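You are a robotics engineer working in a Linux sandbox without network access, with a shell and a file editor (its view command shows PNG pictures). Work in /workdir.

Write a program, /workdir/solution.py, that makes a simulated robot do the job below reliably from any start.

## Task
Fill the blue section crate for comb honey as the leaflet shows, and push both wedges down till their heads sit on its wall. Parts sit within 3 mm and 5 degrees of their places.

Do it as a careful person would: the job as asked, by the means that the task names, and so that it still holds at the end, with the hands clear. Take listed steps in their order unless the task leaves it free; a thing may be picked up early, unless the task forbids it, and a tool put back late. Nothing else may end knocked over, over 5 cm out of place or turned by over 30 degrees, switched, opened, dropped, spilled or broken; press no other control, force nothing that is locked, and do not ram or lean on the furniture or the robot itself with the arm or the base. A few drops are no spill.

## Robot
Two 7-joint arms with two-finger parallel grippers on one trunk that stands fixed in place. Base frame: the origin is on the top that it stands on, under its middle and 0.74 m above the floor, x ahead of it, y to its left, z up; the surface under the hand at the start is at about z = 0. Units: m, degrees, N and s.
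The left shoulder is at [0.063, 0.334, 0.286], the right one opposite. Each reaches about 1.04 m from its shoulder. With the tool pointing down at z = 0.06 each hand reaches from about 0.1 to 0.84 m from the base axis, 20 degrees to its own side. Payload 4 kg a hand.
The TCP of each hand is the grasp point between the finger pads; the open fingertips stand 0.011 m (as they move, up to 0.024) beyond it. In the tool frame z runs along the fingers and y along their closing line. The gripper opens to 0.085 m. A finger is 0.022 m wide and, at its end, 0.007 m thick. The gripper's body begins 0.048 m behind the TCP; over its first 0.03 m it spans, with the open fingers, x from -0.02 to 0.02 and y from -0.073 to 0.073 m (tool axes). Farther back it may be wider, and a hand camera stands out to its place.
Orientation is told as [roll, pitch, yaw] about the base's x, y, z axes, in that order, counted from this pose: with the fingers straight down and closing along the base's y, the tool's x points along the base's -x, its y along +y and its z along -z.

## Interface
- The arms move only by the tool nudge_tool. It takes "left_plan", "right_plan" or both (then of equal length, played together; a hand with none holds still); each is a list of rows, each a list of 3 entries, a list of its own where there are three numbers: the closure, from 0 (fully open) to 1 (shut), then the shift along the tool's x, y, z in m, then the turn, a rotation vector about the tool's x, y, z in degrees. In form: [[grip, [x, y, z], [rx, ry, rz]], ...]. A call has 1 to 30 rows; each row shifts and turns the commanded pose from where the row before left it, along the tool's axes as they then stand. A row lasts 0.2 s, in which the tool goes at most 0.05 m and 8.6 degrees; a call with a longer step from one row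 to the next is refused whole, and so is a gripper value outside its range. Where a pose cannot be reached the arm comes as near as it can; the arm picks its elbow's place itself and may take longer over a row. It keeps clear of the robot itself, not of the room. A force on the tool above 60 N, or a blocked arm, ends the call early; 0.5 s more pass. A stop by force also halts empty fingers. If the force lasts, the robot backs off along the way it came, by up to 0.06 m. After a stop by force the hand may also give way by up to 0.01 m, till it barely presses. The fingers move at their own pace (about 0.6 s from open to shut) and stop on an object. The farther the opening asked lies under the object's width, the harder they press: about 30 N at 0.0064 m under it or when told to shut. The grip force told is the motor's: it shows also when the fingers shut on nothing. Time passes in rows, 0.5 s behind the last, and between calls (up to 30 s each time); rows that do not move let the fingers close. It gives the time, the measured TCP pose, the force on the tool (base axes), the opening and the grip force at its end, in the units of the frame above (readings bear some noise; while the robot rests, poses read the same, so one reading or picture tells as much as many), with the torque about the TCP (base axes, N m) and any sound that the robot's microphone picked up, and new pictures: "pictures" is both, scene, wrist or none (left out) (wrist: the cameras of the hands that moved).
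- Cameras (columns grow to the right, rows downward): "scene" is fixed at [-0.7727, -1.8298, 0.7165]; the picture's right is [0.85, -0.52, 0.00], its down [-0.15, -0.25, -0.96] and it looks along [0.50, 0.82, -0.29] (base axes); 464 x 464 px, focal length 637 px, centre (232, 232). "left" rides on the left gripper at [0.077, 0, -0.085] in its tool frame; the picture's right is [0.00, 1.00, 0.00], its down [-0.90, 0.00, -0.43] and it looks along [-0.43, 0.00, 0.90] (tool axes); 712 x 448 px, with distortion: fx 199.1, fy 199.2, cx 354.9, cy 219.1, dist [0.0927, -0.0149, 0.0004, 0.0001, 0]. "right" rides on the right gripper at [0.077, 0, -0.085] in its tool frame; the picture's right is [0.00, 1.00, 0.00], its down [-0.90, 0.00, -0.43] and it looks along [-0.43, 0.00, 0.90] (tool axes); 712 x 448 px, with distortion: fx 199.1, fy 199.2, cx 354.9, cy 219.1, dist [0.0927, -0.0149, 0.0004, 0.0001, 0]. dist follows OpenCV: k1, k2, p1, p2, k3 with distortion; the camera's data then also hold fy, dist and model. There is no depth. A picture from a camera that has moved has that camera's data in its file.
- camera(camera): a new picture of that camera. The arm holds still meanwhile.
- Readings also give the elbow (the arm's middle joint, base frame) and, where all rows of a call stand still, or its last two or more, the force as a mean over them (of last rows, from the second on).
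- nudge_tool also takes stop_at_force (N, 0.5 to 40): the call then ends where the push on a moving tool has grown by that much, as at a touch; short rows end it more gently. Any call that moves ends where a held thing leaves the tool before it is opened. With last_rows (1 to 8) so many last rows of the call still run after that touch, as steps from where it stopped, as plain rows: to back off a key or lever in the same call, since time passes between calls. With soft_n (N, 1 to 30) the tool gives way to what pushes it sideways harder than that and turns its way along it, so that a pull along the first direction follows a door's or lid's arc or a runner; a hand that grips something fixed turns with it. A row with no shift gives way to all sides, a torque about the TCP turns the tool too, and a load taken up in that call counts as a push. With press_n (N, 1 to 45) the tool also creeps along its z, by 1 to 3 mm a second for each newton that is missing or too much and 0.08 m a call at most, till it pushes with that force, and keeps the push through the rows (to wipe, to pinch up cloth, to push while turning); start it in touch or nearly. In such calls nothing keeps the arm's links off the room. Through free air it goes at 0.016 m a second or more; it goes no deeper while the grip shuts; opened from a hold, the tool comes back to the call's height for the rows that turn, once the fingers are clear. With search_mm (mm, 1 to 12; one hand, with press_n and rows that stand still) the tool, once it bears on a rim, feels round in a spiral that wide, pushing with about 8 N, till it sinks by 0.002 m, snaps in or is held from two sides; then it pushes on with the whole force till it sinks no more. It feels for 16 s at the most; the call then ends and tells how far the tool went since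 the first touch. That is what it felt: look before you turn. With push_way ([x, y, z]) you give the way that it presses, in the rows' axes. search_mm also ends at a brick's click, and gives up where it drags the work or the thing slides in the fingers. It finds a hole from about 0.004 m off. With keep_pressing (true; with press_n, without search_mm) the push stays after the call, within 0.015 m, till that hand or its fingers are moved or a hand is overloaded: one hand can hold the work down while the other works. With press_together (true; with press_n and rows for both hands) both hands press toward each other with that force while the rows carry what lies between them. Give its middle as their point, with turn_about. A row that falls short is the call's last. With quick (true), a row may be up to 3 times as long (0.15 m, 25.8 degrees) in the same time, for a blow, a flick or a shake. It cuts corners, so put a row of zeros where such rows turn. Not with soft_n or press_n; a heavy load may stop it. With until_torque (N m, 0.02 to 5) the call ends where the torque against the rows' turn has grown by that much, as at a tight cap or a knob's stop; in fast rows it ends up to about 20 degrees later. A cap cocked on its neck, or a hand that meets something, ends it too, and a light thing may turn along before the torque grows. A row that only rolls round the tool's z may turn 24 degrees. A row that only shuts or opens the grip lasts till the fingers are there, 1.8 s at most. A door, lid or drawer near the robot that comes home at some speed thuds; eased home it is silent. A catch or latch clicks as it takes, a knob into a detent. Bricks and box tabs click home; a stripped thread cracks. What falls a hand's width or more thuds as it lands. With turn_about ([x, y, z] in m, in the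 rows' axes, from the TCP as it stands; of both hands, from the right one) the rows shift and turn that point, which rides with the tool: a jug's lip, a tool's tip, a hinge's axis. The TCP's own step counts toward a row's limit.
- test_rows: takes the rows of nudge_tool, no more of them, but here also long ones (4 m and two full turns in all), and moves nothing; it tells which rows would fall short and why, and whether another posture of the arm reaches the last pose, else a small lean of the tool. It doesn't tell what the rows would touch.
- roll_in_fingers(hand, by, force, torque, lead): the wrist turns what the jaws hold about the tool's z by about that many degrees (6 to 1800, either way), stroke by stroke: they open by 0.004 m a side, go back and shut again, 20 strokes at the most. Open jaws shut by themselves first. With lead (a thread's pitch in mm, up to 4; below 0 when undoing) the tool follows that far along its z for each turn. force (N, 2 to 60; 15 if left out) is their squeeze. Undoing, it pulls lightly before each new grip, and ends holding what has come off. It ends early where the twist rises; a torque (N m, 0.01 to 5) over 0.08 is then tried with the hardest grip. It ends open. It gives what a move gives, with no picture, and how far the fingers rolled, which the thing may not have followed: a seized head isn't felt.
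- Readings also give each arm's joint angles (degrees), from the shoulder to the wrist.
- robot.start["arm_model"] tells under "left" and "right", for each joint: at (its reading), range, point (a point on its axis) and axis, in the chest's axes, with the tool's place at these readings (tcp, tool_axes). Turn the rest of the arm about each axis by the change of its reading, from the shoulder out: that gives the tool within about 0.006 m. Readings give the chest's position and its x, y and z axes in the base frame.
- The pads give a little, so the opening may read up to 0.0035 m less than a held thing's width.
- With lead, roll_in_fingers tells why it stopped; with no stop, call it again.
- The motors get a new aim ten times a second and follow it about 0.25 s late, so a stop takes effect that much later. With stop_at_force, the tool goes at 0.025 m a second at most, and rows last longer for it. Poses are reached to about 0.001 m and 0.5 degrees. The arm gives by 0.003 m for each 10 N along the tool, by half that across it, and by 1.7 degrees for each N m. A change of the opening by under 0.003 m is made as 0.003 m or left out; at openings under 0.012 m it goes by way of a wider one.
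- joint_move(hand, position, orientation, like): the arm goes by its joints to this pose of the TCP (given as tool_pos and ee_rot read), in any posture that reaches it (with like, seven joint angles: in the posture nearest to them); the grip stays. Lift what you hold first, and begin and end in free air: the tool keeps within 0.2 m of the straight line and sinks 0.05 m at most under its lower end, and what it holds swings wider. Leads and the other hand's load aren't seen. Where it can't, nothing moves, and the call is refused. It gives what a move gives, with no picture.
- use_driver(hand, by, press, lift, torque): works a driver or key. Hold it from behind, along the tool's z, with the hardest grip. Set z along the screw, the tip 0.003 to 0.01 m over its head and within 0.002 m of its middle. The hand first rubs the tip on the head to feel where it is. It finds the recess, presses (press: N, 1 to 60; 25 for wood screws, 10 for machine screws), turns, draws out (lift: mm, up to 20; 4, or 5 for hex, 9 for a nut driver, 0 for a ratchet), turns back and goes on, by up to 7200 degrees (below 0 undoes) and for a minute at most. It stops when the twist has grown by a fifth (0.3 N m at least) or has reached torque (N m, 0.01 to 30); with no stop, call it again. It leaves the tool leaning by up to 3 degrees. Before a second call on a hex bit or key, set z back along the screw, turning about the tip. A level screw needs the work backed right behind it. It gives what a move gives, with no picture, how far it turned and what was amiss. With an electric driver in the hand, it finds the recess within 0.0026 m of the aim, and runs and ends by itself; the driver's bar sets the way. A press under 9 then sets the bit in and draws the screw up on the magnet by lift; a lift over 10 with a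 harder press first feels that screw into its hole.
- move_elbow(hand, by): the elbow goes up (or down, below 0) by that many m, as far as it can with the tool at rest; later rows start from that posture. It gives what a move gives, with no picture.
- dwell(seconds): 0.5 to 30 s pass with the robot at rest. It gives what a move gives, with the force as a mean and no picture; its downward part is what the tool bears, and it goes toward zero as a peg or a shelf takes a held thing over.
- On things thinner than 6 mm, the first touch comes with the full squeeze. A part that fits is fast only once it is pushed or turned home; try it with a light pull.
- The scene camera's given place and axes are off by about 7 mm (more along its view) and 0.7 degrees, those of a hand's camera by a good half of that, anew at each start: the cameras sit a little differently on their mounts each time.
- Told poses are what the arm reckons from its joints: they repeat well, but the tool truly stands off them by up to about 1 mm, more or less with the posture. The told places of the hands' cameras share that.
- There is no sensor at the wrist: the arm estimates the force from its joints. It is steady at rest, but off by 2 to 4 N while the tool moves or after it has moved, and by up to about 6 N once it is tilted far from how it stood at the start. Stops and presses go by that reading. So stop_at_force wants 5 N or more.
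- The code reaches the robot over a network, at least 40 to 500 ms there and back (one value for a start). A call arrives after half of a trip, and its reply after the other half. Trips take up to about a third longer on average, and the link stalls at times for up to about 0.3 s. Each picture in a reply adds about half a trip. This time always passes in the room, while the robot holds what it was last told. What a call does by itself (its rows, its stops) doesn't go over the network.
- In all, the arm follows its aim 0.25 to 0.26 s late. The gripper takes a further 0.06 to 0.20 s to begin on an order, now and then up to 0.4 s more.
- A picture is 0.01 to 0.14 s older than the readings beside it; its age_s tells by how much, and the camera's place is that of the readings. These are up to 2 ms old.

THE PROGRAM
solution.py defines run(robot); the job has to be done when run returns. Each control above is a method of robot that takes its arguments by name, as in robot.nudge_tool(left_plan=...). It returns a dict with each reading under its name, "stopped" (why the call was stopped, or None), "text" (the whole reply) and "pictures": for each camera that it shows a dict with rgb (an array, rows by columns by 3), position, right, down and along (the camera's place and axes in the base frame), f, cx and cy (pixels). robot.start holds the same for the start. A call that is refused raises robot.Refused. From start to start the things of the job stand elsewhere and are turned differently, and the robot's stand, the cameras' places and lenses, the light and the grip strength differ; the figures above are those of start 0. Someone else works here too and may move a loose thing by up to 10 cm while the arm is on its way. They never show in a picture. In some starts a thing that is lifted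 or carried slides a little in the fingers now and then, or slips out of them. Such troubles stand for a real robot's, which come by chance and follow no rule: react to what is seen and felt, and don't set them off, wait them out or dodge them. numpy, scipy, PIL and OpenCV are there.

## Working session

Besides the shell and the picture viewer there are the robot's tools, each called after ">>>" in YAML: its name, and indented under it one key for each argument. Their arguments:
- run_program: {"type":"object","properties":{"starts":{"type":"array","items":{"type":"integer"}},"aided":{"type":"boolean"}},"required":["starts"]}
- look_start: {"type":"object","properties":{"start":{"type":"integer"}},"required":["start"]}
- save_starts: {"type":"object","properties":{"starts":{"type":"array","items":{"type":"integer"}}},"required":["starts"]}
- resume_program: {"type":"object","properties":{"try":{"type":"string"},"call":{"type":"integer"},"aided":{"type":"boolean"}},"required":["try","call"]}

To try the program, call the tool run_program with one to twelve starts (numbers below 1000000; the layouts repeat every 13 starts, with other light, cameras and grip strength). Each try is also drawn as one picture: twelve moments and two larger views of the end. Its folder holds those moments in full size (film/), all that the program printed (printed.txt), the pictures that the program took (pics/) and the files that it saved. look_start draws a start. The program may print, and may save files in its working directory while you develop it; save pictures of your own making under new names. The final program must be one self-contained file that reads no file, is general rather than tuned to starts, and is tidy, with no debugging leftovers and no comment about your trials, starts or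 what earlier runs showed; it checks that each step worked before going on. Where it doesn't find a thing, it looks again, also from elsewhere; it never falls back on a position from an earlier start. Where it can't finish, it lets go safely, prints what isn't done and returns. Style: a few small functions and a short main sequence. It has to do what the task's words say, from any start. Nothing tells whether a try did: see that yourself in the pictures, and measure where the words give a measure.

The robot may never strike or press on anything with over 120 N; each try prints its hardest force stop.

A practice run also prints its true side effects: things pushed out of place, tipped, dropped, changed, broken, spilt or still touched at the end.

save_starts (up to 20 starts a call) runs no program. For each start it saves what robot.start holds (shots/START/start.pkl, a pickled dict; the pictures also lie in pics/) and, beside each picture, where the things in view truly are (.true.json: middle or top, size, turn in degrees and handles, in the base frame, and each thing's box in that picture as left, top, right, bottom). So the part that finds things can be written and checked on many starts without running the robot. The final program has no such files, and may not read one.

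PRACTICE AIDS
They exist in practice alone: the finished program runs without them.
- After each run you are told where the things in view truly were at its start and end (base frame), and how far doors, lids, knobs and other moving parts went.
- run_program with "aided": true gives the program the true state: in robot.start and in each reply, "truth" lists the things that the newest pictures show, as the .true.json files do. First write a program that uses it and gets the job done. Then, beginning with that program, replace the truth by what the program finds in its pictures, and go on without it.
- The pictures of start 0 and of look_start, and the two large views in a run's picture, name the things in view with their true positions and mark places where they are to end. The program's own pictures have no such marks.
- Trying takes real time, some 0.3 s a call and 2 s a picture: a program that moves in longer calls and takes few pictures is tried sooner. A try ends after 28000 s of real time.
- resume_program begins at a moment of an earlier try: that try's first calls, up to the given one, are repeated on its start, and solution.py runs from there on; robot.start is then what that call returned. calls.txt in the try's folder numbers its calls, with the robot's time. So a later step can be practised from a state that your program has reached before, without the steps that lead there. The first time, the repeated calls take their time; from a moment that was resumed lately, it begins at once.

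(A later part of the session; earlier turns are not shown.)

```bash
cd /workdir && cat src/ea_finding.py src/f_robot.py
```

```text
# ---------------------------------------------------------------- finding things

GRID, SEEN, PLAINLY_SEEN = 0.004, 0.5, 0.6
# The material a thing is told by, the height of its foot, and the height above that at which it shows best.
SIGNS = {"crate": ("blue", 0, 0.05), "section": ("pale", 0, 0.107), "separator": ("orange", 0.01, 0.06),
         "follower": ("green", 0.01, 0.07), "wedge": ("orange", 0.01, 0.078), "wedge rack": ("brown", 0, 0.008)}


def slice_map(views, material, grid):
    """How much the views agree that there is this material at each point of the grid."""
    seen, total = 0, 0.2
    for view in views:
        pixels, weight = view.project(grid), np.minimum(1, view.lens.focal[0] * 2 * MM / norm(grid - view.frame[:3, 3])) ** 2
        seen, total = seen + weight * sample(view.maps[material], pixels) / 255, total + weight * sample(view.free, pixels)
    return (seen / total).astype(np.float32)


def candidates(views, kind, bench, centre, radius):
    """Poses at which the colours suggest a thing of this kind, the likeliest first."""
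    material, foot, height = SIGNS[kind]
    shape = SHAPES[kind]
    grid = plane(foot + height, GRID, centre, (radius + 0.13,) * 2)
    evidence = slice_map(views, material, grid)
    reach = GRID * (int(shape.high[0] / GRID) + 14.5)
    scores, yaws = [], np.arange(0, 180, 5)
    for yaw in yaws:
        distance = shape.distance(apply(pose(yaw=-yaw), plane(height, GRID, (GRID / 2,) * 2, (reach,) * 2)) * (1, 1, 0) + (0, 0, height))
        inside, around = ramp(distance, GRID, 0), ramp(distance, 0.006, 0.012) * (distance < 0.03)
        scores.append(cv2.filter2D(evidence, -1, inside / inside.sum() - 0.7 * around / around.sum()))
    depth = bench.depth(grid)
    best = np.max(scores, 0) * (depth > 0.18) * (depth < BENCH_WIDTH + 0.03) * (norm(grid[..., :2] - centre) < radius)
    peaks = np.argwhere((best == ndimage.maximum_filter(best, 9)) & (best > 0.05))
    for i, j in sorted(peaks, key=lambda cell: -best[tuple(cell)]):
        yield pose(*grid[i, j, :2], foot, yaw=yaws[np.argmax([s[i, j] for s in scores])])


def vacant(thing, things):
    """Whether none of these things, nor of their contents, is where this one would be."""
    things = [*things, *(Thing(part.kind, holder.pose @ part.pose) for holder in things for part in holder.contents)]
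    return all(norm(taken.middle - thing.middle) > 0.02 for taken in things if taken.kind == thing.kind)


def find(views, model, count, others, bench, centre, radius, mount_slack):
    """Up to so many more things like the model that stand round a centre, and whose edges the views show."""
    tried, found = [], []
    guesses = (T for T in candidates(views, model.kind, bench, centre, radius) if all(apart(T, thing.pose)[0] > 0.03 for thing in others))
    for guess in islice(guesses, count + 3):
        for flip in (0, 180) if model.kind == "crate" else (0,):
            tried.append(best_fit(views, around(replace(model, pose=guess @ pose(yaw=flip))), others, mount_slack))
        if sum(share > 0.65 for share, _ in tried) > count - (count == 1):
            break
    for share, thing in sorted(tried, key=lambda entry: -entry[0]):
        if share > SEEN and vacant(thing, [*others, *found]):
            found.append(thing)
    return found[:count]


def wedges_in(rack, views, others):
    """The wedges that stand in the rack. Their heads sit off its middle, away from the side that overhangs."""
    wedges = [Thing("wedge", rack.pose @ pose(x, 0, 0.01)) for x in (-0.035, 0.035)]
    shares = examine(views, {rack: STANDING, **dict.fromkeys(wedges, STANDING)}, others)
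    wedges = [wedge for wedge, share in zip(wedges, shares[1:]) if share > PLAINLY_SEEN and vacant(wedge, others)]
    if sum(between(rack.pose, wedge.pose)[1] for wedge in wedges) < 0:
        for wedge in wedges:
            wedge.pose = wedge.pose @ pose(yaw=180)
    return wedges


def rack_under(separator, follower):
    """The rack in which the two boards stand, if they do."""
    across = follower.pose[:3, 3] - separator.pose[:3, 3]
    if abs(norm(across) - 0.05) < 0.006 and min(separator.pose[2, 2], follower.pose[2, 2]) > 0.99:
        along = separator.pose[:2, 0] * np.sign(across @ separator.pose[:3, 1])
        return Thing("board rack", pose(*(separator.pose[:3, 3] + across / 2)[:2], yaw=np.degrees(np.arctan2(along[1], along[0]))))


def plain_bench(view, room):
    """Which pixels should show the bare bench."""
    eye, rays = view.frame[:3, 3], view.lens.rays @ view.frame[:3, :3].T
    ends = eye - eye[2] * rays / np.minimum(rays[..., 2:], -0.01)
    plain = (room.bench.gap(ends + MM * UP) > 0) & (room.bench.depth(ends) < BENCH_WIDTH)
    for thing in room.things:
        plain[plain] = ~thing.shape.blocks_way(apply(inv(thing.pose), eye[None])[0], apply(inv(thing.pose), ends[plain]))
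    return cv2.resize(plain.astype(np.float32), view.lens.size)


def tumbles(views, kind, room, centre, radius):
    """Poses, however turned, at which the colours suggest a fallen part. Random ones climb towards them; the worse drop out."""
    shape, random, step = SHAPES[kind], np.random.default_rng(len(views)), 0.005
    material, origin = {"section": "cream", "separator": "brown"}.get(kind, SIGNS[kind][0]), np.r_[np.subtract(centre, radius), -step]
    for view in views:
        view.maps["odd"] = view.maps[material] * (0.65 + 0.35 * plain_bench(view, room)) - 1.5 * np.float32(view.maps["bench"])
    grids = (plane(z, step, centre, (radius, radius)) for z in np.arange(-step, 0.22, step))
    field = np.dstack([np.where(room.gap(grid) > -MM, slice_map(views, "odd", grid), -0.5) for grid in grids])
    cloud = random.uniform(shape.low - 0.015, shape.high + 0.015, (30000, 3))
    inner, outer = (random.choice(points, 200) for points in (shape.surface(0.008), cloud[np.abs(shape.distance(cloud) - 0.011) < 0.004]))
    points = np.vstack([inner, outer]) - inner.mean(0)
    chance = field.ravel().clip(1e-6).astype(float) ** 3
    poses, scores = np.tile(np.eye(4), (1600, 1, 1)), np.full(1600, -np.inf)
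    poses[:, :3, :3] = Rotation.from_quat(random.normal(size=(1600, 4))).as_matrix()
    poses[:, :3, 3] = origin + step * np.transpose(np.unravel_index(random.choice(len(chance), 1600, p=chance / chance.sum()), field.shape))
    for reach, rounds in (0.02, 12), (0.012, 18), (0.008, 30), (0.005, 40), (0.003, 40):
        for _ in range(rounds):
            moves, size = poses.copy(), reach * random.random((len(poses), 1))
            moves[:, :3, 3] += size * random.normal(size=(len(poses), 3))
            moves[:, :3, :3] @= Rotation.from_rotvec(2 * size / shape.radius * random.normal(size=(len(poses), 3))).as_matrix()
            seen = ndimage.map_coordinates(field, np.moveaxis(apply(moves, points) - origin, -1, 0) / step, order=1, cval=-0.5)
            new = seen[:, :200].mean(1) - 0.7 * seen[:, 200:].clip(0).mean(1)
            poses[new > scores], scores = moves[new > scores], np.maximum(new, scores)
        better = np.argsort(-scores)[:len(poses) // 2]
        poses, scores = poses[better], scores[better]
    poses = poses @ pose(*-inner.mean(0))
    while len(poses):
        yield poses[0]
        poses = poses[shape.distance(apply(inv(poses[0]) @ poses, shape.corners.reshape(-1, 3))).max(1) > 0.015]


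def lookalikes(kind, T):
    """Poses at which a part fills nearly the same space."""
    turns = product((0,) if kind == "section" else (0, 180), (0, 90, 180, 270) if kind == "wedge" else (0,))
    return [T @ pose(z=-0.05 * (kind == "follower" and roll > 0)) @ turned(kind, roll=roll, yaw=yaw) for roll, yaw in turns]


def find_fallen(views, kind, room, centre):
    """One more part of a kind that lies round a centre in any way, if the views show it."""
    tried = [(PLAINLY_SEEN, None)]
    for guess in islice(tumbles(views, kind, room, centre, 0.3), 6):
        for blurs in (8, *BLURS), BLURS[1:]:
            parts = [Thing(kind, T) for T in lookalikes(kind, guess)]
            shares = [examine(views, {part: FALLEN}, room.things, KNOWN_MOUNT, blurs)[0] for part in parts]
            share, part = max(shares), parts[np.argmax(shares)]
            guess = part.pose
            if (room.gap(part.points) > -0.002).mean() > 0.75 and vacant(part, room.things):
                tried.append((share, part.top_up()))
        if max(share for share, _ in tried) > 0.7:
            break
    return max(tried, key=lambda entry: entry[0])[1]

# ---------------------------------------------------------------- moving and looking

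ROW_LIMIT = np.array([0.046, 8.0])
LIFT, BACK_OFF, GAPE, RELEASE = 0.11, 0.03, 0.011, 0.005


def straight(corners, step):
    """Poses along straight lines between the corners, a row apart."""
    poses = []
    for a, b in zip(corners, corners[1:]):
        count = int((apart(a, b) / (step, min(ROW_LIMIT[1], 400 * step))).max()) + 1
        poses += [a @ twist(between(a, b) * (i + 1) / count) for i in range(count)]
    return poses


class Arm:
    """One arm: its readings, the pose it was last told, and what it holds."""

    def __init__(self, robot, hand):
        self.robot, self.hand = robot, hand
        self.read(robot.start)
        self.aim, self.closure = self.tool, 0.0
        self.load = self.grasp = self.empty = self.dropped = None
        self.camera = Camera(robot.start["pictures"][hand], self.tool)
        self.free = View(self.camera, robot.start["pictures"][hand]["rgb"], self.tool, (), fingers(FULL_OPENING)).free

    def read(self, reply):
        position, angles, joints, self.opening, self.squeeze, force = (
            reply[f"{self.hand}_{name}"] for name in
            ("tool_pos", "ee_rot", "joint angles", "gripper_width", "finger_force", "ft_force"))
        self.tool, self.joints, self.force = pose(*position, *angles) @ DOWN, np.array(joints), np.array(force)

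    def points(self):
        """Points on the hand and on its load, in the tool's axes."""
        return np.vstack([hand_points(self.opening)] + ([self.load.points] if self.load else []))

    def held(self):
        """The load where it is in the room."""
        return Thing(self.load.kind, self.tool @ self.load.pose)

    def plan(self, poses):
        steps = [between(a, b) for a, b in zip([self.aim, *poses], poses)]
        return {f"{self.hand}_plan": [[self.closure, v[:3].tolist(), np.degrees(v[3:]).tolist()] for v in steps]}

    def arrived(self, reply, aim):
        """Takes in the reply to a move, and tells whether the tool got to its aim."""
        self.read(reply)
        there = not reply["stopped"] and (apart(aim, self.tool) < (0.012, 4)).all()
        self.aim = aim if there else self.tool
        self.check_hold()
        return there

    def check_hold(self):
        if self.load and self.opening < self.empty:
            self.dropped, self.load = self.held(), None
            raise Trouble(f"the {self.dropped.kind} slipped out")

    def follow(self, poses, **stops):
        """Moves through the poses, a row each. Tells whether a touch ended the move."""
        for i in range(0, len(poses), 30):
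            reply = self.robot.nudge_tool(pictures="none", **self.plan(poses[i:i + 30]), **stops)
            if not self.arrived(reply, poses[i:i + 30][-1]):
                if stops and reply["stopped"]:
                    return True
                raise Trouble(f"the {self.hand} arm stopped short: {reply['stopped']}")
        return False

    def move(self, goal):
        self.follow(straight([self.aim, goal], ROW_LIMIT[0]))

    def feel(self, goals, step=0.005, force=10):
        """Moves slowly through the goals, allowing for how far the arm is off its aim. Tells whether it met nothing."""
        allowance = inv(self.tool) @ self.aim
        return not self.follow(straight([self.aim, *(goal @ allowance for goal in goals)], step), stop_at_force=force)

    def grip(self, opening):
        self.closure = float(np.clip(1 - opening / FULL_OPENING, 0, 1))
        self.follow([self.aim])

    def take(self, part, grasp):
        self.grip(grasp.width - 0.008)
        if abs(self.opening - grasp.width) > min(0.004, grasp.width / 2):
            raise Trouble(f"the grip missed the {part.kind}")
        self.grasp, self.empty, self.dropped = grasp, min(self.opening - 0.002, max(grasp.width - 0.005, MM)), None
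        self.load = Thing(part.kind, aligned(inv(self.tool) @ part.pose, np.eye(3)[1], np.zeros(3)))
        self.load.pose[1, 3] = inv(grasp.pose)[1, 3]

    def release(self):
        """Opens the fingers a little and draws them off what they held."""
        away, self.load = self.held().pose[:3, :3] @ self.grasp.out if self.load else UP, None
        self.grip(self.opening + RELEASE)
        self.feel([pose(*BACK_OFF * away) @ self.tool])
        self.move(raised(self.aim, 0.05))

    def rise(self, height=0.15):
        """Goes straight up till hand and load are above a height."""
        self.feel([raised(self.tool, max(height - apply(self.tool, self.points())[:, 2].min(), 0))])

    def swing(self, joints):
        """Goes by the joints, in two halves where the tool's way bows much."""
        start, middle, goal = links(self.hand, np.linspace(self.joints, joints, 3))[2]
        ends = np.array([start[:3, 3], goal[:3, 3]])
        if norm(middle[:3, 3] - ends.mean(0)) > 0.12 or middle[2, 3] < ends[:, 2].min() - 0.025:
            self.swing((self.joints + joints) / 2)
            return self.swing(joints)
        angles = Rotation.from_matrix((goal @ DOWN)[:3, :3]).as_euler("xyz", degrees=True)
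        try:
            reply = self.robot.joint_move(hand=self.hand, position=goal[:3, 3].tolist(), orientation=angles.tolist(), like=joints.tolist())
        except self.robot.Refused as refusal:
            raise Trouble(f"the {self.hand} arm can't get there: {refusal}")
        if not self.arrived(reply, goal):
            raise Trouble(f"the {self.hand} arm stopped short: {reply['stopped']}")
        self.aim = self.tool


def joint_line(corners, step):
    pieces = [np.linspace(a, b, int(np.abs(b - a).max() / step) + 2)[1:] for a, b in zip(corners, corners[1:])]
    return np.vstack(pieces)


def detours(hand, start, goal, level):
    """Postures to try on the way between two: above the ends, with the upper arm upright, then random ones ever farther off.

    With level, the hand leans as it does at one of the ends and stays at about their height."""
    ends = links(hand, np.array([start, goal]))[2]
    for height in (0.02, 0.04, 0.08, 0.12, 0.18):
        yield from posture(hand, raised(ends, height))
    for end, lean in product((start, goal), (0.5, 0)):
        yield end * (1, lean, 1, 1, 1, 1, 1)
    random = np.random.default_rng(0)
    for spread in np.linspace(0.2, 2, 500):
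        joints = start + random.random() * (goal - start)
        shift, turned = spread * random.normal((0, 0, 0.04), 0.06), spread * random.normal(0, (0.15, 0.15, 0.6))
        tool = pose(*shift) @ links(hand, joints)[2][0] @ twist(np.r_[0, 0, 0, turned])
        if level:
            end = ends[random.integers(2)]
            R = tool[:2, :3] @ end[:2, :3].T
            yaw = np.degrees(np.arctan2(R[1, 0] - R[0, 1], R[0, 0] + R[1, 1]))
            tool = pose(*tool[:2, 3], ends[:, 2, 3].max() + 0.05 * random.random(), yaw=yaw) @ pose(*-end[:3, 3]) @ end
        yield posture(hand, tool, spread * random.normal(0, 8))[0]
        if spread > 0.5 and not level:
            yield joints + spread * random.normal(0, 15, 7)


def route(room, hand, start, goal, points, load=None, ease=1):
    """Postures from start to goal between which the arm keeps clear. Two trees grow till they meet.

    Near a tight end it keeps as clear as it is there. A load is carried low, level and away from the bench's edge;
    ease tells how strictly."""
    def gaps(joints):
        yield joint_room(joints)
        tools = links(hand, joints)[2]
        if load:
            middle = apply(tools @ load.pose, load.shape.middle[None])[:, 0]
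            yield -middle[:, 2]
            yield (tools @ load.pose)[:, 2, 2]
            yield BENCH_WIDTH - room.bench.depth(middle)
        yield room.thing_gap(tools, points)
        yield room.robot_gap(hand, joints, points)

    def clear(a, b):
        for joints in (joint_line([a, b], step) for step in (15, 2.5)):
            far = (np.abs(joints[:, None] - [start, goal]).max(-1) - 15).clip(0)
            for gap, end, (wanted, margin, growth) in zip(gaps(joints), at_ends, needs):
                if (gap < np.minimum(wanted, (end - margin + growth * far).min(1))).any():
                    return False
        return True

    def grown(tree, target):
        for branch in sorted(tree, key=lambda branch: norm(branch[-1] - target) + 20 * len(branch))[:3]:
            if clear(branch[-1], target):
                tree.append([*branch, target])
                return tree[-1]

    care = [(1, 0.02 * ease, 0), (1, 0.01 * ease ** 2, 0), (0.15, 0.01 * ease, 0)] if load else []
    needs, at_ends = [(3, 1, 0), *care, (0.025, 0.002, 0.0005), (0.025, 0.002, 0.0005)], list(gaps(np.array([start, goal])))
    if at_ends[-1][1] < (0.002 if load else 0.015):
        raise Trouble(f"no room for the {hand} arm")
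    if clear(start, goal):
        return [start, goal]
    trees = [[start]], [[goal]]
    for via in detours(hand, start, goal, load and ease < 4):
        if np.isfinite(via).all() and clear(via, via):
            there, back = (grown(tree, via) for tree in trees)
            if there and back:
                corners = there + back[-2::-1]
                for i in range(len(corners) - 2, 0, -1):
                    if clear(corners[i - 1], corners[i + 1]):
                        del corners[i]
                return corners
    if load and ease < 16:
        return route(room, hand, start, goal, points, load, ease * 2.5)
    raise Trouble(f"no free way for the {hand} arm")


@lru_cache(None)
def lookout(hand, azimuth, radius, tilt, height, yaw=180):
    """A tool pose out from the shoulder that looks down; at the usual yaw the camera is on the far side."""
    side = 1 if hand == "left" else -1
    return pose(*SHOULDER[hand][:2], yaw=side * azimuth) @ pose(radius, 0, height, pitch=-tilt) @ pose(yaw=yaw) @ DOWN


class Cell:
    """The robot and what it knows of the bench."""

    def __init__(self, robot, steps):
        self.robot, self.steps, self.places = robot, steps, [place for group in steps for place in group]
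        self.arms = {hand: Arm(robot, hand) for hand in HANDS}
        self.scene_camera = Camera(robot.start["pictures"]["scene"], np.eye(4))
        self.things, self.tries, self.rest, self.centre = [], [], {}, None
        self.start_views = [self.view(name, picture) for name, picture in robot.start["pictures"].items()]
        self.bench = find_bench(self.start_views)

    def view(self, name, picture):
        rods, hands = list(MAST), {hand: (fingers(round(arm.opening, 3)), arm.tool) for hand, arm in self.arms.items()}
        for hand, arm in self.arms.items():
            rods += [(SHOULDER[hand] * (1, 1, 0), SHOULDER[hand], LINK_RADIUS)] + arm_rods(hand, arm.joints)[:2 if hand == name else 3]
        if name == "scene":
            return View(self.scene_camera, picture["rgb"], np.eye(4), [r for r in rods if r[0][2] < 0.8], None, hands.values())
        return View(self.arms[name].camera, picture["rgb"], self.arms[name].tool, rods, hands[name][0], [hands[other(name)]])

    def look(self, *arms):
        reply = self.robot.dwell(seconds=0.5)
        for arm in arms:
            arm.read(reply)
            arm.check_hold()
        return [self.view(arm.hand, self.robot.camera(camera=arm.hand)["pictures"][arm.hand]) for arm in arms]

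    def room(self, hand):
        """What is in a hand's way."""
        arm = self.arms[other(hand)]
        return Room(self.bench, self.things + ([arm.held()] if arm.load else []), arm.joints)

    @property
    def crate(self):
        return next(thing for thing in self.things if thing.kind == "crate")

    def contents(self):
        return tuple(place.part for place in self.places if place.part)

    def pack(self, place, T):
        """Notes the pose, in the crate's axes, of the part in a place; None if there is none."""
        place.part = None if T is None else Thing(place.kind, T)
        self.crate.contents = self.contents()

    def travel(self, arm, goal):
        """Takes the arm through free air to a posture."""
        for joints in route(self.room(arm.hand), arm.hand, arm.joints, goal, arm.points(), arm.load)[1:]:
            arm.swing(joints)

    def clear_postures(self, hand, tools):
        """Those of the tool poses that an empty hand can take with room to spare, as postures."""
        room, points, joints = self.room(hand), hand_points(FULL_OPENING), posture(hand, tools)
        joints = joints[joint_room(joints) > 5]
        return joints[(room.robot_gap(hand, joints, points) > 0.03) & (room.thing_gap(links(hand, joints)[2], points) > 0.04)]

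    def park(self, arm, may_ask=True):
        """Takes an arm out of the other one's way. If that one blocks its own, it is parked first."""
        self.rest[arm.hand] = arm.joints
        for joints in self.clear_postures(arm.hand, [lookout(arm.hand, a, 0.3, 0, 0.34) for a in (90, 75, 60, 45, 30, 105, 120, 15, 0)])[:1]:
            self.rest[arm.hand] = joints
            try:
                if apart(links(arm.hand, joints)[2][0], arm.tool)[0] > 0.03:
                    self.travel(arm, joints)
            except Trouble:
                if not may_ask:
                    raise
                self.park(self.arms[other(arm.hand)], False)
                self.park(arm, False)

    def lookouts(self, centre, radius, count, hands=HANDS):
        """Postures, by hand, from which the cameras best see the bench round a centre."""
        cells = plane(0.08, radius / 8, centre, (radius, radius)).reshape(-1, 3)
        depth = self.bench.depth(cells)
        cells = cells[(norm(cells[:, :2] - centre) < radius) & (depth > 0.2) & (depth < BENCH_WIDTH)]
        options = []
        for hand in hands:
            arm = self.arms[hand]
            tools = [lookout(hand, *spot) for spot in product(range(-120, 151, 30), (0.3, 0.45), (0, 20), (0.28, 0.33))]
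            for joints in self.clear_postures(hand, tools):
                local = apply(inv(links(hand, joints)[2][0] @ arm.camera.mount), cells)
                worth = sample(arm.free, arm.camera.lens.pixels(local)[None])[0] * np.minimum(1, (0.35 / norm(local)) ** 2)
                options.append([hand, joints, worth])
        chosen, seen = {hand: [] for hand in hands}, 0
        for _ in range(min(count, len(options))):
            best = int(np.argmax([np.sqrt(seen + worth + 0.05).sum() for _, _, worth in options]))
            hand, joints, worth = options.pop(best)
            chosen[hand].append(joints)
            seen = seen + worth
            for option in options:
                if option[0] == hand and abs(option[1][0] - joints[0]) < 5:
                    option[2] = option[2] / 2
        return chosen

    def survey(self, centre, radius, count, hands=HANDS):
        """New views of the bench round a centre."""
        views = []
        for hand, postures in self.lookouts(centre, radius, count, hands).items():
            arm = self.arms[hand]
            for joints in sorted(postures, key=lambda joints: abs(joints[0] - arm.joints[0])):
                with suppress(Trouble):
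                    self.travel(arm, joints)
                    views += self.look(arm)
            if len(hands) > 1:
                self.park(arm)
        return views

    def side_posts(self, arm, facing, stages):
        """Postures from which an arm's camera sees a face from the side, the best first. Stages are pairs of room and target."""
        target, random = stages[0][1], np.random.default_rng(0)
        tools = np.tile(np.eye(4), (40000, 1, 1))
        tools[:, :3, :3] = Rotation.from_euler("zyz", random.uniform((0, 100, 0), (360, 180, 360), (len(tools), 3)), degrees=True).as_matrix()
        tools[:, :3, 3] = target * (1, 1, 0) + random.uniform((-0.5, -0.5, 0.16), (0.5, 0.5, 0.34), (len(tools), 3))
        joints = posture(arm.hand, tools)
        tools, joints = tools[joint_room(joints) > 10], joints[joint_room(joints) > 10]
        frames, spread = tools @ arm.camera.mount, target + 0.08 * np.vstack([np.eye(3), -np.eye(3)])
        free = sample(arm.free, arm.camera.lens.pixels(apply(inv(frames), spread))).mean(1)
        distance, sight = norm(frames[:, :3, 3] - target), unit(frames[:, :3, 3] - target)
        worth = free ** 3 * (0.3 * norm(sight[:, :2]) + np.abs(sight @ facing)) / np.maximum(distance, 0.27)
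        worth *= ramp(sight[:, 2], -0.2, 0.35) * (1 - np.abs(joints - arm.joints).max(1) / 600)
        for i in np.argsort(-worth)[:(worth > 0.3).sum()]:
            rays = [apply(inv(tools[i]), np.linspace(aim + 0.1 * sight[i], frames[i, :3, 3], 25)) for _, aim in stages]
            if all(room.robot_gap(arm.hand, joints[i], points)[0] > gap and room.thing_gap(tools[i], points)[0] > gap
                   for (room, _), ray in zip(stages, rays) for points, gap in ((arm.points(), 0.045), (ray, 0.01))):
                yield joints[i]
```

```bash
cd /workdir && cat src/g_planning.py
```

```text
# ---------------------------------------------------------------- planning

def at(x, y, z, roll=0.0, pitch=0.0, yaw=0.0):
    return pose(x * MM, y * MM, z * MM, roll, pitch, yaw)


@dataclass(eq=False)
class Place:
    """Where a part belongs, in the crate's axes: x along it, -y towards the wall with the ribs."""
    name: str
    kind: str
    pose: np.ndarray
    part: Thing = None

    def way(self, side, beside):
        """The part's poses on its way in, in legs, from above the crate to where it is let go.

        Each tight gap is entered one side at a time: the part is set lightly against that side before it passes the other.
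        A board dips the end at which it is held, a section uses the separator and its neighbour."""
        x, y, z = self.pose[:3, 3] / MM
        away, against, dip = -3 * side, 1.6 * side, 3 * side
        if self.kind == "separator":
            return [[at(0, y, 110)], [at(0, y, 81)], [at(0, y, 58), at(away, y, 38, pitch=dip)],
                    [at(away, y, 24, pitch=dip), at(against, y, 24, pitch=dip), at(against, y, 18)], [at(0, y, z + 0.3)]]
        if self.kind == "follower":
            return [[at(away, y - 10, 130)], [at(away, y - 10, 86, pitch=dip), at(away, y - 4, 86, pitch=dip)],
                    [at(away, y - 4, 74.5, pitch=dip), at(against, y - 4, 74.5, pitch=dip), at(against, y - 4, 67)],
                    [at(0, y - 3, 9)], [at(0, y + 0.4, z + 0.5)]]
        if self.kind == "wedge":
            return [[at(x, y - 4, 120)], [at(x, y - 4, 81), at(x, y + 3.3, 81)], [at(x, y + 3.3, 72), at(x, y + 0.6, z + 29)]]
        clear, down, last = x + np.sign(x) * np.array((3, -1.2, -0.3) if beside else (-3.5, -3.5, 0.5))
        if y > 0:
            return [[at(clear, y + 3, 125)], [at(clear, y + 3, 83)], [at(down, y - 1.4, 81), at(down, y - 1.4, 68)],
                    [at((down + x) / 2, y - 0.3, 10)], [at(last, y - 0.3, z + 0.3)]]
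        # The front row leans outward, which leaves room for a finger between the rows.
        legs = [[(clear, 118)], [(clear, 78)], [(down, 76), (down, 63)], [((down + x) / 2, 5)], [(last, 0)]]
        return [[at(u, y, z + 3.6, roll=8) @ at(0, 0, up) for u, up in leg] for leg in legs]

    def tools(self, grasp, beside=False):
        """The tool's poses on that way, for a tool pose in the place's axes."""
        return [[T @ grasp for T in leg] for leg in self.way(1 if grasp[0, 3] > 0 else -1, beside)]


class Stop(Place):
    """Where a part is set down to be taken anew."""

    def way(self, side, beside):
        return [[raised(self.pose, height)] for height in (LIFT, 0.04, 0.002)]


def leaflet_steps():
    """The places, in groups that are filled one after the other."""
    return [[Place("the separator", "separator", at(0, 11, 13.5))],
            [Place("a section of the back row", "section", at(x, 37, 5)) for x in (-54.5, 54.5)],
            [Place("a section of the front row", "section", at(x, -15, 5)) for x in (-54.5, 54.5)],
            [Place("the follower", "follower", at(0, -44, 5))],
            [Place("a wedge", "wedge", at(x, -59.5, 23)) for x in (-65, 65)]]


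@dataclass(eq=False)
class Grasp:
    """The tool's pose in a part's axes, and the way off the side that the fingers reach over."""
    pose: np.ndarray
    out: np.ndarray
    width: float
    effort: float

    def backed(self, distance):
        return pose(*distance * self.out) @ self.pose

    def strain(self, T):
        """How awkwardly the hand stands at a part in this pose: leaning, with its camera below, or coming from the side."""
        camera, _, fingers_up = T[2, :3] @ self.pose[:3, :3]
        lean = np.degrees(np.arccos(np.clip(-fingers_up, -1, 1)))
        return lean / 20 + 4 * ramp(lean, 55, 90) + 2 * max(0, -camera) + 3 * (1 - T[2, :3] @ self.out) if lean < 100 else np.inf


# A hold is a pose on a side of the part (z out of it, y the closing line), the width there,
# how deep the fingers may reach, and where along that side. The makeshift ones only serve to reach a stop.
HOLDS = {"section": [(at(0, 0, 108), 48, (22, 18), (0, 25, -25, 42, -42))],
         "separator": [(at(0, 0, 74), 3, (27, 18), (0, 60, -60, 85, -85))],
         "follower": [(at(0, 0, 135), 10, (24, 18), (0,)), (at(0, 5, 110, -90, -90), 56, (10,), (0,))],
         "wedge": [(at(0, 0, 82, yaw=90), 24, (26, 18), (0,)), (at(0, 0, 82), 20, (26, 18), (0,)),
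                   (at(0, 10, 67, -90, -90), 24, (17,), (0,)), (at(12, 0, 67, pitch=90), 20, (20,), (0,))]}
MAKESHIFT = {"section": [(at(52.5, 24, 54, -90, -90), 3, (20,), (0, 15, -15))],
             "separator": [(at(0, 1.5, 37, -90), 74, (4,), (0, 50, -50)), (at(118, 0, 55, pitch=90), 3, (22,), (0,))],
             "follower": [(at(108, 0, 62, pitch=90), 10, (24,), (0,)), (at(75, 0, 85), 10, (24,), (0,))],
             "wedge": [(at(0, 6, 22, -90, -90), 24, (9,), (0, 15)), (at(12, 2, 22, pitch=90), 8, (18,), (0,))]}
# Roll and pitch at which parts rest on the bench so that they can be taken from there to their places.
RESTS = {"section": [(0, 0), (0, 90), (0, 180), (0, 270)], "separator": [], "follower": [(90, 0)],
         "wedge": [(90, 0), (-90, 0), (0, 90), (0, -90)]}


@lru_cache
def grasps(kind, makeshift):
    found = []
    for side, width, depths, offsets in (MAKESHIFT if makeshift else HOLDS)[kind]:
        sides = [side] if side[2, 2] > 0.9 and not makeshift else [turn @ side for turn in symmetries(kind)]
        for side, offset, tilt, yaw, depth in product(sides, offsets, range(-70, 71, 10), (0, 180), depths):
            tips = at(offset, 0, 11 * abs(np.sin(np.radians(tilt))) - depth, pitch=tilt)
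            T = side @ tips @ pose(yaw=yaw) @ DOWN @ pose(z=-fingertip(width * MM))
            found.append(Grasp(T, side[:3, 2], width * MM, abs(offset) / 25 + 3 * (depth < depths[0])))
    return found


def stops(cell, part):
    """Where a part might be set down: a board in its rack, the separator flat on the crate or a section, others on bare bench."""
    poses, random = [], np.random.default_rng(len(cell.tries))
    if part.kind in ("separator", "follower"):
        slot = at(0, 25 if part.kind == "follower" else -25, 10)
        poses += [rack.pose @ slot for rack in cell.things if rack.kind == "board rack"]
    if part.kind == "separator":
        poses += [stand.pose @ pose(z=stand.shape.high[2], yaw=yaw) @ at(0, 37, 1.5, roll=90) for yaw in range(0, 360, 30)
                  for stand in cell.things if stand.kind in ("crate", "section") and stand.pose[2, 2] > 0.99]
    for spread, (roll, pitch) in product(np.linspace(0.08, 0.3, 400), RESTS[part.kind]):
        T = pose(yaw=random.uniform(0, 360)) @ pose(roll=roll, pitch=pitch) @ pose(*-part.shape.middle)
        T = pose(*random.normal(part.middle[:2], spread), -Thing(part.kind, T).points[:, 2].min()) @ T
        if cell.bench.clearance(Thing(part.kind, T).points).min() > 0.025 and cell.bench.depth(T[:3, 3]) < BENCH_WIDTH - 0.1:
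            poses.append(T)
    room = Room(cell.bench, [thing for thing in cell.things if thing is not part], None)
    return [Stop("a stop", part.kind, inv(cell.crate.pose) @ T) for T in poses if room.gap(Thing(part.kind, T).points).min() > -0.002]


def passage(room, hand, tools, opening):
    """How awkward it is for a hand to pass these tool poses, and the posture to begin in."""
    options = [(np.inf, None)]
    for swivel in (0, 20, -20, 40, -40):
        joints = posture(hand, tools, swivel)
        play = joint_room(joints).min()
        if play > 4 and np.ptp(joints, axis=0).max() < 90 and abs(swivel) / 10 < options[-1][0]:
            gap = room.robot_gap(hand, joints, hand_points(opening)).min()
            if gap > 0.022:
                options.append((abs(swivel) / 10 + 5 * ramp(gap, 0.06, 0.022) + 3 * ramp(play, 15, 4), joints[0]))
    effort, joints = min(options, key=lambda option: option[0])
    gap = -1 if joints is None else room.thing_gap(tools, hand_points(opening, 0.005)).min()
    return (effort + 3 * ramp(gap, 0.005, 0.001), joints) if gap > 0.001 else (np.inf, None)


@dataclass
class Plan:
    effort: float
    part: Thing = None
    place: Place = None
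    hand: str = None
    grasp: Grasp = None
    flip: np.ndarray = None
    over_part: np.ndarray = None
    over_place: np.ndarray = None


def plan_next(cell):
    """How to bring the next part in, chosen so that the others of its kind can still reach their places.

    A part that has fallen on the crate comes first. Where no part can go straight in, one goes to a stop from which it can.
    Where none can do that either, the plan has no hand."""
    group = next(group for group in cell.steps if not all(place.part for place in group))
    kind, crate = group[0].kind, cell.crate
    empty = [place for place in cell.places if place.kind == kind and not place.part]
    parts = [thing for thing in cell.things if thing.kind == kind]
    parts = [part for part in parts if (np.abs(apply(inv(crate.pose), part.points)) < crate.shape.high)[:, :2].all(1).any()] or parts
    earlier = [Thing(kind, crate.pose @ place.pose) for place in group if not place.part]

    def room(hand, more):
        return Room(cell.bench, list({*(thing for thing in cell.things if [thing] != parts), *more}), cell.rest[other(hand)])

    @lru_cache(None)
    def fetch(part, grasp, hand):
        tools = [raised(part.pose @ grasp.backed(distance), up) for distance, up in ((0.025, LIFT - 0.025), (0.025, 0), (0, 0))]
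        return passage(room(hand, [part]), hand, np.array(tools), grasp.width + GAPE)

    @lru_cache(None)
    def bring(place, grasp, hand, flip):
        legs, leaving = (place.tools(pose(yaw=flip) @ grasp.backed(distance)) for distance in (0, BACK_OFF))
        tools = crate.pose @ np.array([leg[0] for leg in legs[:-1]] + legs[-1] + leaving[-1])
        return passage(room(hand, earlier if place in empty and place not in group else []), hand, tools, grasp.width + RELEASE)

    @lru_cache(None)
    def pair(part, place):
        best = Plan(100, part, place)
        options = grasps(kind, False) + (grasps(kind, True) if isinstance(place, Stop) else [])
        options = [(grasp.effort + grasp.strain(part.pose) + grasp.strain(place.pose @ pose(yaw=flip)), grasp, flip)
                   for flip in ((0,) if kind == "wedge" else (0, 180)) for grasp in options]
        for (effort, grasp, flip), hand in product(sorted(options, key=lambda option: option[0]), HANDS):
            if effort < best.effort and effort + fetch(part, grasp, hand)[0] < best.effort:
                (first, over_part), (second, over_place) = fetch(part, grasp, hand), bring(place, grasp, hand, flip)
                swing = 0 if over_place is None else np.abs(over_part - over_place).max() / 120
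                again = sum(old.part is part and old.hand == hand and apart(old.grasp.pose, grasp.pose)[1] < 25 for old in cell.tries)
                plan = Plan(effort + first + second + swing + 5 * again, part, place, hand, grasp, pose(yaw=flip), over_part, over_place)
                best = min(best, plan, key=lambda plan: plan.effort)
        return best

    def by_stops():
        for part, stop in ((part, stop) for part in parts for stop in stops(cell, part)[:80]):
            if pair(part, stop).hand:
                there = Thing(kind, crate.pose @ stop.pose).top_up()
                yield pair(part, stop).effort + min(pair(there, place).effort for place in empty if place in group), pair(part, stop)

    orders = [[pair(part, place) for part, place in zip(parts, order)] for order in permutations(empty, len(parts))]
    for order in sorted(orders, key=lambda order: sum(plan.effort for plan in order)):
        for plan in sorted(order, key=lambda plan: -plan.effort):
            if plan.hand and plan.place in group:
                return plan
    ways = islice((way for way in by_stops() if way[0] < 100), 8)
    return min(ways, key=lambda way: way[0], default=(0, Plan(100, parts[len(cell.tries) % len(parts)])))[1]


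def plan_touch(cell, spot, shift=np.zeros(3)):
    """The hand, its posture above a spot, and the tool pose at which shut fingertips meet the spot and can shift it. None if there is none."""
    least, best = np.inf, None
    for tilt, hand, yaw in product((0, 15, -15, 30, -30), HANDS, range(0, 360, 30)):
        if abs(tilt) / 5 < least:
            tool = raised(spot, 0.011 * abs(np.sin(np.radians(tilt)))) @ pose(yaw=yaw) @ pose(pitch=tilt) @ DOWN @ pose(z=-fingertip(0))
            way = [raised(tool, 0.08), raised(tool, 0.02)] + [pose(*k * shift) @ raised(tool, 0.006) for k in np.linspace(0, 1, int(norm(shift) / 0.02) + 1)]
            effort, joints = passage(Room(cell.bench, cell.things, cell.rest[other(hand)]), hand, np.array(way), 0)
            if joints is not None and (effort := effort + abs(tilt) / 5 + np.abs(joints - cell.arms[hand].joints).max() / 120) < least:
                least, best = effort, (hand, joints, tool)
    return best


def drags(cell, part):
    """Shifts by which a part can slide to open bench, the best first."""
    room = Room(cell.bench, [thing for thing in cell.things if thing is not part], None)
    shifts = [length * pose(yaw=yaw)[:3, 0] for length, yaw in product(np.arange(0.05, 0.27, 0.03), range(0, 360, 10))]
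    worth = [min(cell.bench.clearance(part.points + shift).min(), 0.09) - 0.1 * norm(shift) for shift in shifts]
    for shift in (shifts[i] for i in np.argsort(worth)[::-1]):
        way = part.points + 0.004 * UP + np.linspace(0, 1, 41)[:, None, None] * shift
        gaps = room.gap(way).min(1)
        if gaps.min() > min(gaps[0], 0.003) - MM and cell.bench.clearance(way[-1]).min() > 0 and cell.bench.depth(way[-1]).max() < BENCH_WIDTH - 0.05:
            yield shift
```

```bash
cd /workdir && cat src/h_job.py
```

```text
# ---------------------------------------------------------------- knowing where things are

STOCK = {"crate": 1, "section": 4, "separator": 1, "follower": 1, "wedge rack": 1, "wedge": 2}


def park_both(cell):
    views = []
    for arm in sorted(cell.arms.values(), key=lambda arm: -abs(arm.tool[1, 3])):
        cell.park(arm)
        views += cell.look(arm)
    return views


def blue_spot(views, bench):
    grid = plane(0.05, 0.01)
    blue = sum(ndimage.gaussian_filter(view.shows("blue", grid), 5) for view in views)
    return grid.reshape(-1, 3)[(blue * (bench.depth(grid) > 0.26)).argmax(), :2]


def get_bearings(cell):
    """Finds the bench and the crate's whereabouts, and learns how the hands' cameras sit and see. Gives the views taken."""
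    for arm in cell.arms.values():
        arm.rise(LEAFLET_HEIGHT + 0.03)
    views = cell.start_views + park_both(cell)
    cell.bench = find_bench(views)
    cell.centre = blue_spot(views, cell.bench)
    views += cell.survey(cell.centre, 0.48, 7)
    for arm in cell.arms.values():
        calibrate(arm.camera, views)
        balance(arm.camera, views, cell.bench)
    cell.bench, cell.start_views = find_bench(views), None
    return [view for view in views if view.camera is not cell.scene_camera]


def missing(cell, kind):
    return STOCK[kind] - sum(thing.kind == kind for thing in (*cell.things, *cell.contents()))


def wanting(cell):
    return [kind for kind in ("crate", *PARTS) if missing(cell, kind)]


def search(cell, views):
    """Adds the missing things that the views show standing."""
    for kind in STOCK:
        if missing(cell, kind) and kind == "wedge":
            for rack in [thing for thing in cell.things if thing.kind == "wedge rack"]:
                cell.things += wedges_in(rack, views, [thing for thing in cell.things if thing is not rack])
        elif missing(cell, kind):
            model = Thing(kind, None, cell.contents() if kind == "crate" else ())
            cell.things += find(views, model, missing(cell, kind), cell.things, cell.bench, cell.centre, 0.6, TURNED_MOUNT)
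            fit(views, {thing: seen_from(thing.pose, STANDING) for thing in cell.things}, (), TURNED_MOUNT, BLURS[2:])
        if missing(cell, "crate"):
            return
        cell.centre = cell.crate.pose[:2, 3]
    boards = [thing for kind in ("separator", "follower") for thing in cell.things if thing.kind == kind]
    if len(boards) == 2 and (rack := rack_under(*boards)):
        cell.things = [thing for thing in cell.things if thing.kind != rack.kind] + [rack]


def search_fallen(cell, views, spot):
    """Adds the missing parts that the views show lying round a spot."""
    for kind in PARTS:
        while missing(cell, kind) and not missing(cell, "crate") and (part := find_fallen(views, kind, cell.room("left"), spot)):
            cell.things.append(part)


def take_stock(cell):
    """Looks the bench over. Forgets what isn't where it was, and searches for what is missing, if need be from other places."""
    views = get_bearings(cell) if cell.start_views else park_both(cell) + cell.survey(cell.centre, 0.48, 7)
    lost = [thing for thing in cell.things if not locate(cell, views, thing) and thing.kind != "board rack"]
    cell.things = [thing for thing in cell.things if thing not in lost]
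    search(cell, views)
    lost = [arm.dropped for arm in cell.arms.values() if arm.dropped] + lost
    spots = [(thing.middle[:2], 0.15) for thing in lost[:3]]
    for spot, radius in spots + [(cell.centre + aside * cell.bench.frame[:2, 1], 0.25) for aside in (0, 0.3, -0.3)]:
        if wanting(cell):
            views += cell.survey(spot, radius, 4)
            search(cell, views)
            search_fallen(cell, views, spot)
    if wanting(cell):
        raise Trouble("can't find the " + " and the ".join(wanting(cell)))
    chart(cell.bench, views, cell.things)


def locate(cell, views, thing):
    """Corrects the pose of a resting thing. Tells whether the views show it."""
    others = [t for t in cell.things if t is not thing] + [arm.held() for arm in cell.arms.values() if arm.load]
    share, seen = best_fit(views, around(thing), others, OTHER_ARM)
    if share > SEEN:
        thing.pose = seen.pose
    return share > SEEN


def confirm(cell, views, thing):
    if not locate(cell, views, thing):
        raise Trouble(f"the {thing.kind} isn't where it was")


def locate_load(cell, views, arm):
    """Corrects how the load sits in the fingers, where it may have slid and swung. Tells whether the views show it."""
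    pads, crate = arm.tool @ pose(z=0.012), cell.crate
    firm, loose = (seen_from(arm.load.pose, slack(0.5 + 6 * k, 0.5, 0.5 + 6 * k, 0.4, 0.4 + 4 * k, 0.4))
                   for k in (0, 1 if len(views) > 1 else 0.2))
    slides = [(0, 0, firm, BLURS), (0, 0, loose, BLURS[2:]), (0, 0, loose, BLURS)]
    slides += [(drop, swing, loose, BLURS) for swing in (0, 8, -8, 16, -16, 26, -26, 38, -38) for drop in (0.003, 0.01)]
    guesses = (({Thing(arm.load.kind, raised(pads @ pose(pitch=swing) @ inv(pads) @ arm.held().pose, -drop)): play,
                 replace(crate): slack(1, 1, 1, 0.2, 0.2, 0.5)}, blurs) for drop, swing, play, blurs in slides)
    share, held, seen = best_fit(views, guesses, [thing for thing in cell.things if thing is not crate], OTHER_ARM, 3)
    if share > SEEN:
        arm.load.pose = inv(arm.tool) @ crate.pose @ inv(seen.pose) @ held.pose
    return share > SEEN


def seated(cell, views, place, limits):
    """Measures a packed part against the crate, and tells whether it sits within a distance and an angle of its place."""
    crate = replace(cell.crate, contents=tuple(part for part in cell.crate.contents if part is not place.part))
    guesses = [({Thing(place.kind, raised(crate.pose @ place.pose, up)): SEATED, replace(crate): SEATED}, blurs)
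               for up, blurs in ((0, BLURS[2:]), (0, BLURS), (0.008, BLURS), (0.016, BLURS), (0.024, BLURS))]
    share, part, crate = best_fit(views, guesses, [thing for thing in cell.things if thing.kind != "crate"], OTHER_ARM)
    seen = inv(crate.pose) @ part.pose
    if share > SEEN:
        cell.pack(place, seen)
    return share > SEEN and (apart(seen, place.pose) < limits).all()


# ---------------------------------------------------------------- the job

MOST_TROUBLES, MOST_FETCHES = 10, 24


def pick(cell, plan):
    arm, part, grasp = cell.arms[plan.hand], plan.part, plan.grasp
    cell.park(cell.arms[other(plan.hand)])
    arm.grip(grasp.width + GAPE)
    cell.travel(arm, plan.over_part)
    for distance in (BACK_OFF, 0):
        confirm(cell, cell.look(arm), part)
        if not arm.feel([part.pose @ grasp.backed(distance)]):
            raise Trouble(f"the hand met something at the {part.kind}")
    arm.take(part, grasp)
    cell.things.remove(part)
    if not arm.feel([raised(arm.tool, 0.06)]):
        raise Trouble(f"the {part.kind} is stuck")
    arm.move(raised(arm.aim, LIFT - 0.06))


def post_watcher(cell, arm, tools):
    """Brings the free hand to where it sees the load from the side, while the arm passes these tool poses."""
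    watcher = cell.arms[other(arm.hand)]
    watcher.grip(FULL_OPENING)
    now, low = cell.room(watcher.hand), posture(arm.hand, tools[-1])[0]
    stages = [(now, arm.held().middle - 0.04 * UP)]
    if np.isfinite(low).all():
        stages.append((replace(now, other_arm=low), tools[-1][:3, 3] * (1, 1, 0) + 0.085 * UP))
    for joints in islice(cell.side_posts(watcher, arm.tool[:3, 1], stages), 4):
        with suppress(Trouble):
            cell.travel(watcher, joints)
            return [watcher]
    return []


def misfit(cell, eyes, goal):
    """Looks, and tells how far the load's farthest corner is from where a pose in the crate's axes puts it."""
    views, arm = cell.look(*eyes), eyes[0]
    confirm(cell, views, cell.crate)
    if not locate_load(cell, views, arm):
        raise Trouble(f"lost sight of the {arm.load.kind} in the hand")
    corners = arm.load.shape.corners.reshape(-1, 3)
    return norm(apply(arm.held().pose, corners) - apply(cell.crate.pose @ goal, corners)).max()


def lower(cell, eyes, legs):
    """Takes the load through the legs of its way in, with a look after each. Tells whether it arrived; if not, it backs out."""
    arm, height = eyes[0], eyes[0].tool[2, 3]

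    def carry(leg):
        return arm.feel([cell.crate.pose @ T @ inv(arm.load.pose) for T in leg], 0.004)

    misfit(cell, eyes, legs[0][0])
    for number, leg in enumerate(legs):
        free = carry(leg)
        off = misfit(cell, eyes, leg[-1])
        if free and 0.002 < off and (number < 2 or len(leg) == 1):
            free = carry(leg[-1:])
            off = misfit(cell, eyes, leg[-1])
        if off > (0.007 if leg is legs[-1] and arm.load.kind == "wedge" else 0.004) or not (free or leg is legs[-1]):
            arm.feel([raised(arm.tool, height - arm.tool[2, 3])])
            return False
    return True


def insert(cell, plan):
    arm, place = cell.arms[plan.hand], plan.place
    cell.travel(arm, plan.over_place)
    beside = any(mate.part for group in cell.steps if place in group for mate in group)
    planned = place.tools(plan.flip @ plan.grasp.pose, beside)
    eyes = [arm] + post_watcher(cell, arm, [cell.crate.pose @ leg[-1] for leg in planned])
    legs = [[T @ inv(plan.grasp.pose) for T in leg] for leg in planned]
    if not any(lower(cell, eyes, legs) for _ in range(3)):
        raise Trouble(f"the {place.kind} doesn't go in")
    arm.release()
    cell.pack(place, place.pose)
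    if not seated(cell, cell.look(*eyes), place, (0.03 if place.kind == "wedge" else 0.007, 10)):
        cell.things.append(Thing(place.kind, cell.crate.pose @ place.part.pose))
        cell.pack(place, None)
        raise Trouble(f"{place.name} doesn't stay in its place")


def set_down(cell, arm, above, target):
    """Carries the load to a posture above a pose, sets it down there and lets go."""
    cell.travel(arm, above)
    eyes = [arm] + post_watcher(cell, arm, [target @ inv(arm.load.pose)])
    for height in (0.06, 0.037, 0.01, 0):
        locate_load(cell, cell.look(*eyes), arm)
        if not arm.feel([raised(target, height) @ inv(arm.load.pose)]):
            break
    cell.things.append(arm.held().top_up())
    arm.release()


def hover(cell, hand, above):
    """Brings a hand with shut fingers to a posture."""
    cell.park(cell.arms[other(hand)])
    cell.arms[hand].grip(0)
    cell.travel(cell.arms[hand], above)
    return cell.arms[hand]


def drag(cell, part):
    """Slides a part that no hand can take to open bench, with shut fingertips on its top, and looks where it has got to."""
    surface = apply(part.pose, part.shape.surface(0.004))
    top = surface[surface[:, 2] > surface[:, 2].max() - 0.004]
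    spot = pose(*top[norm(top - top.mean(0)).argmin(), :2], top[:, 2].max())
    for shift in islice(drags(cell, part), 0, 60, 3):
        if plan := plan_touch(cell, spot, shift):
            arm = hover(cell, *plan[:2])
            arm.feel([raised(plan[2], 0.02), raised(plan[2], -0.01)], 0.003, 6)
            arm.feel([pose(*shift) @ raised(arm.tool, -0.002)], force=20)
            part.pose = pose(*(arm.tool - plan[2])[:2, 3]) @ part.pose
            arm.rise()
            return take_stock(cell)
    raise Trouble(f"no hand can take the {part.kind}")


def fetch_next(cell):
    """Brings the next part into the crate or nearer to it. If that fails with the part still in the hand, it goes back."""
    if len(cell.tries) >= MOST_FETCHES:
        raise Trouble("too many tries")
    plan = plan_next(cell)
    cell.tries.append(plan)
    if not plan.hand:
        return drag(cell, plan.part)
    arm = cell.arms[plan.hand]
    try:
        pick(cell, plan)
        if isinstance(plan.place, Stop):
            set_down(cell, arm, plan.over_place, cell.crate.pose @ plan.place.pose @ plan.flip)
        else:
            insert(cell, plan)
    except Trouble:
        with suppress(Trouble):
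            if arm.load:
                arm.rise()
                cell.park(cell.arms[other(plan.hand)])
                set_down(cell, arm, plan.over_part, plan.part.pose)
        raise


def press(cell, place):
    """Pushes a wedge down with the shut fingertips till they feel its head sit on the wall."""
    before = cell.crate.pose
    plan = plan_touch(cell, before @ place.pose @ pose(z=SHAPES["wedge"].high[2]))
    if not plan:
        raise Trouble("no hand can press a wedge")
    arm = hover(cell, *plan[:2])
    confirm(cell, cell.look(arm), cell.crate)
    seat = cell.crate.pose @ inv(before) @ plan[2]
    arm.feel([raised(seat, 0.035)])
    for force in (20, 35):
        arm.feel([raised(seat, -0.0004 * force)], 0.003, force)
        left = arm.tool[2, 3] - seat[2, 3]
        arm.move(raised(seat, max(left, 0) + 0.005))
        if left < 0.002:
            return arm.move(raised(seat, 0.08))
    raise Trouble("a wedge doesn't go down")


def inspect(cell):
    """Measures the parts in the crate, except the separator, which the sections hide."""
    views = cell.survey(cell.crate.pose[:2, 3], 0.15, 4)
    confirm(cell, views, cell.crate)
    amiss = [place.name for place in cell.places[1:] if not seated(cell, views, place, (0.004, 5))]
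    if amiss:
        raise Trouble("out of place: " + ", ".join(amiss))


def free_hands(cell):
    for arm in cell.arms.values():
        with suppress(Trouble):
            if arm.squeeze > 5:
                arm.release()
            arm.rise(0.24)


def run(robot):
    cell, troubles = Cell(robot, leaflet_steps()), []
    while len(troubles) < MOST_TROUBLES and all(troubles.count(text) < 3 for text in troubles):
        try:
            take_stock(cell)
            while not all(place.part for place in cell.places):
                fetch_next(cell)
            for place in cell.steps[-1]:
                press(cell, place)
            inspect(cell)
            return print("The crate is filled and wedged.")
        except Trouble as trouble:
            print("Trouble:", trouble)
            troubles.append(str(trouble))
            free_hands(cell)
    print("Not done:", ", ".join(place.name for place in cell.places if not place.part) or "seating all parts and the wedges")
```

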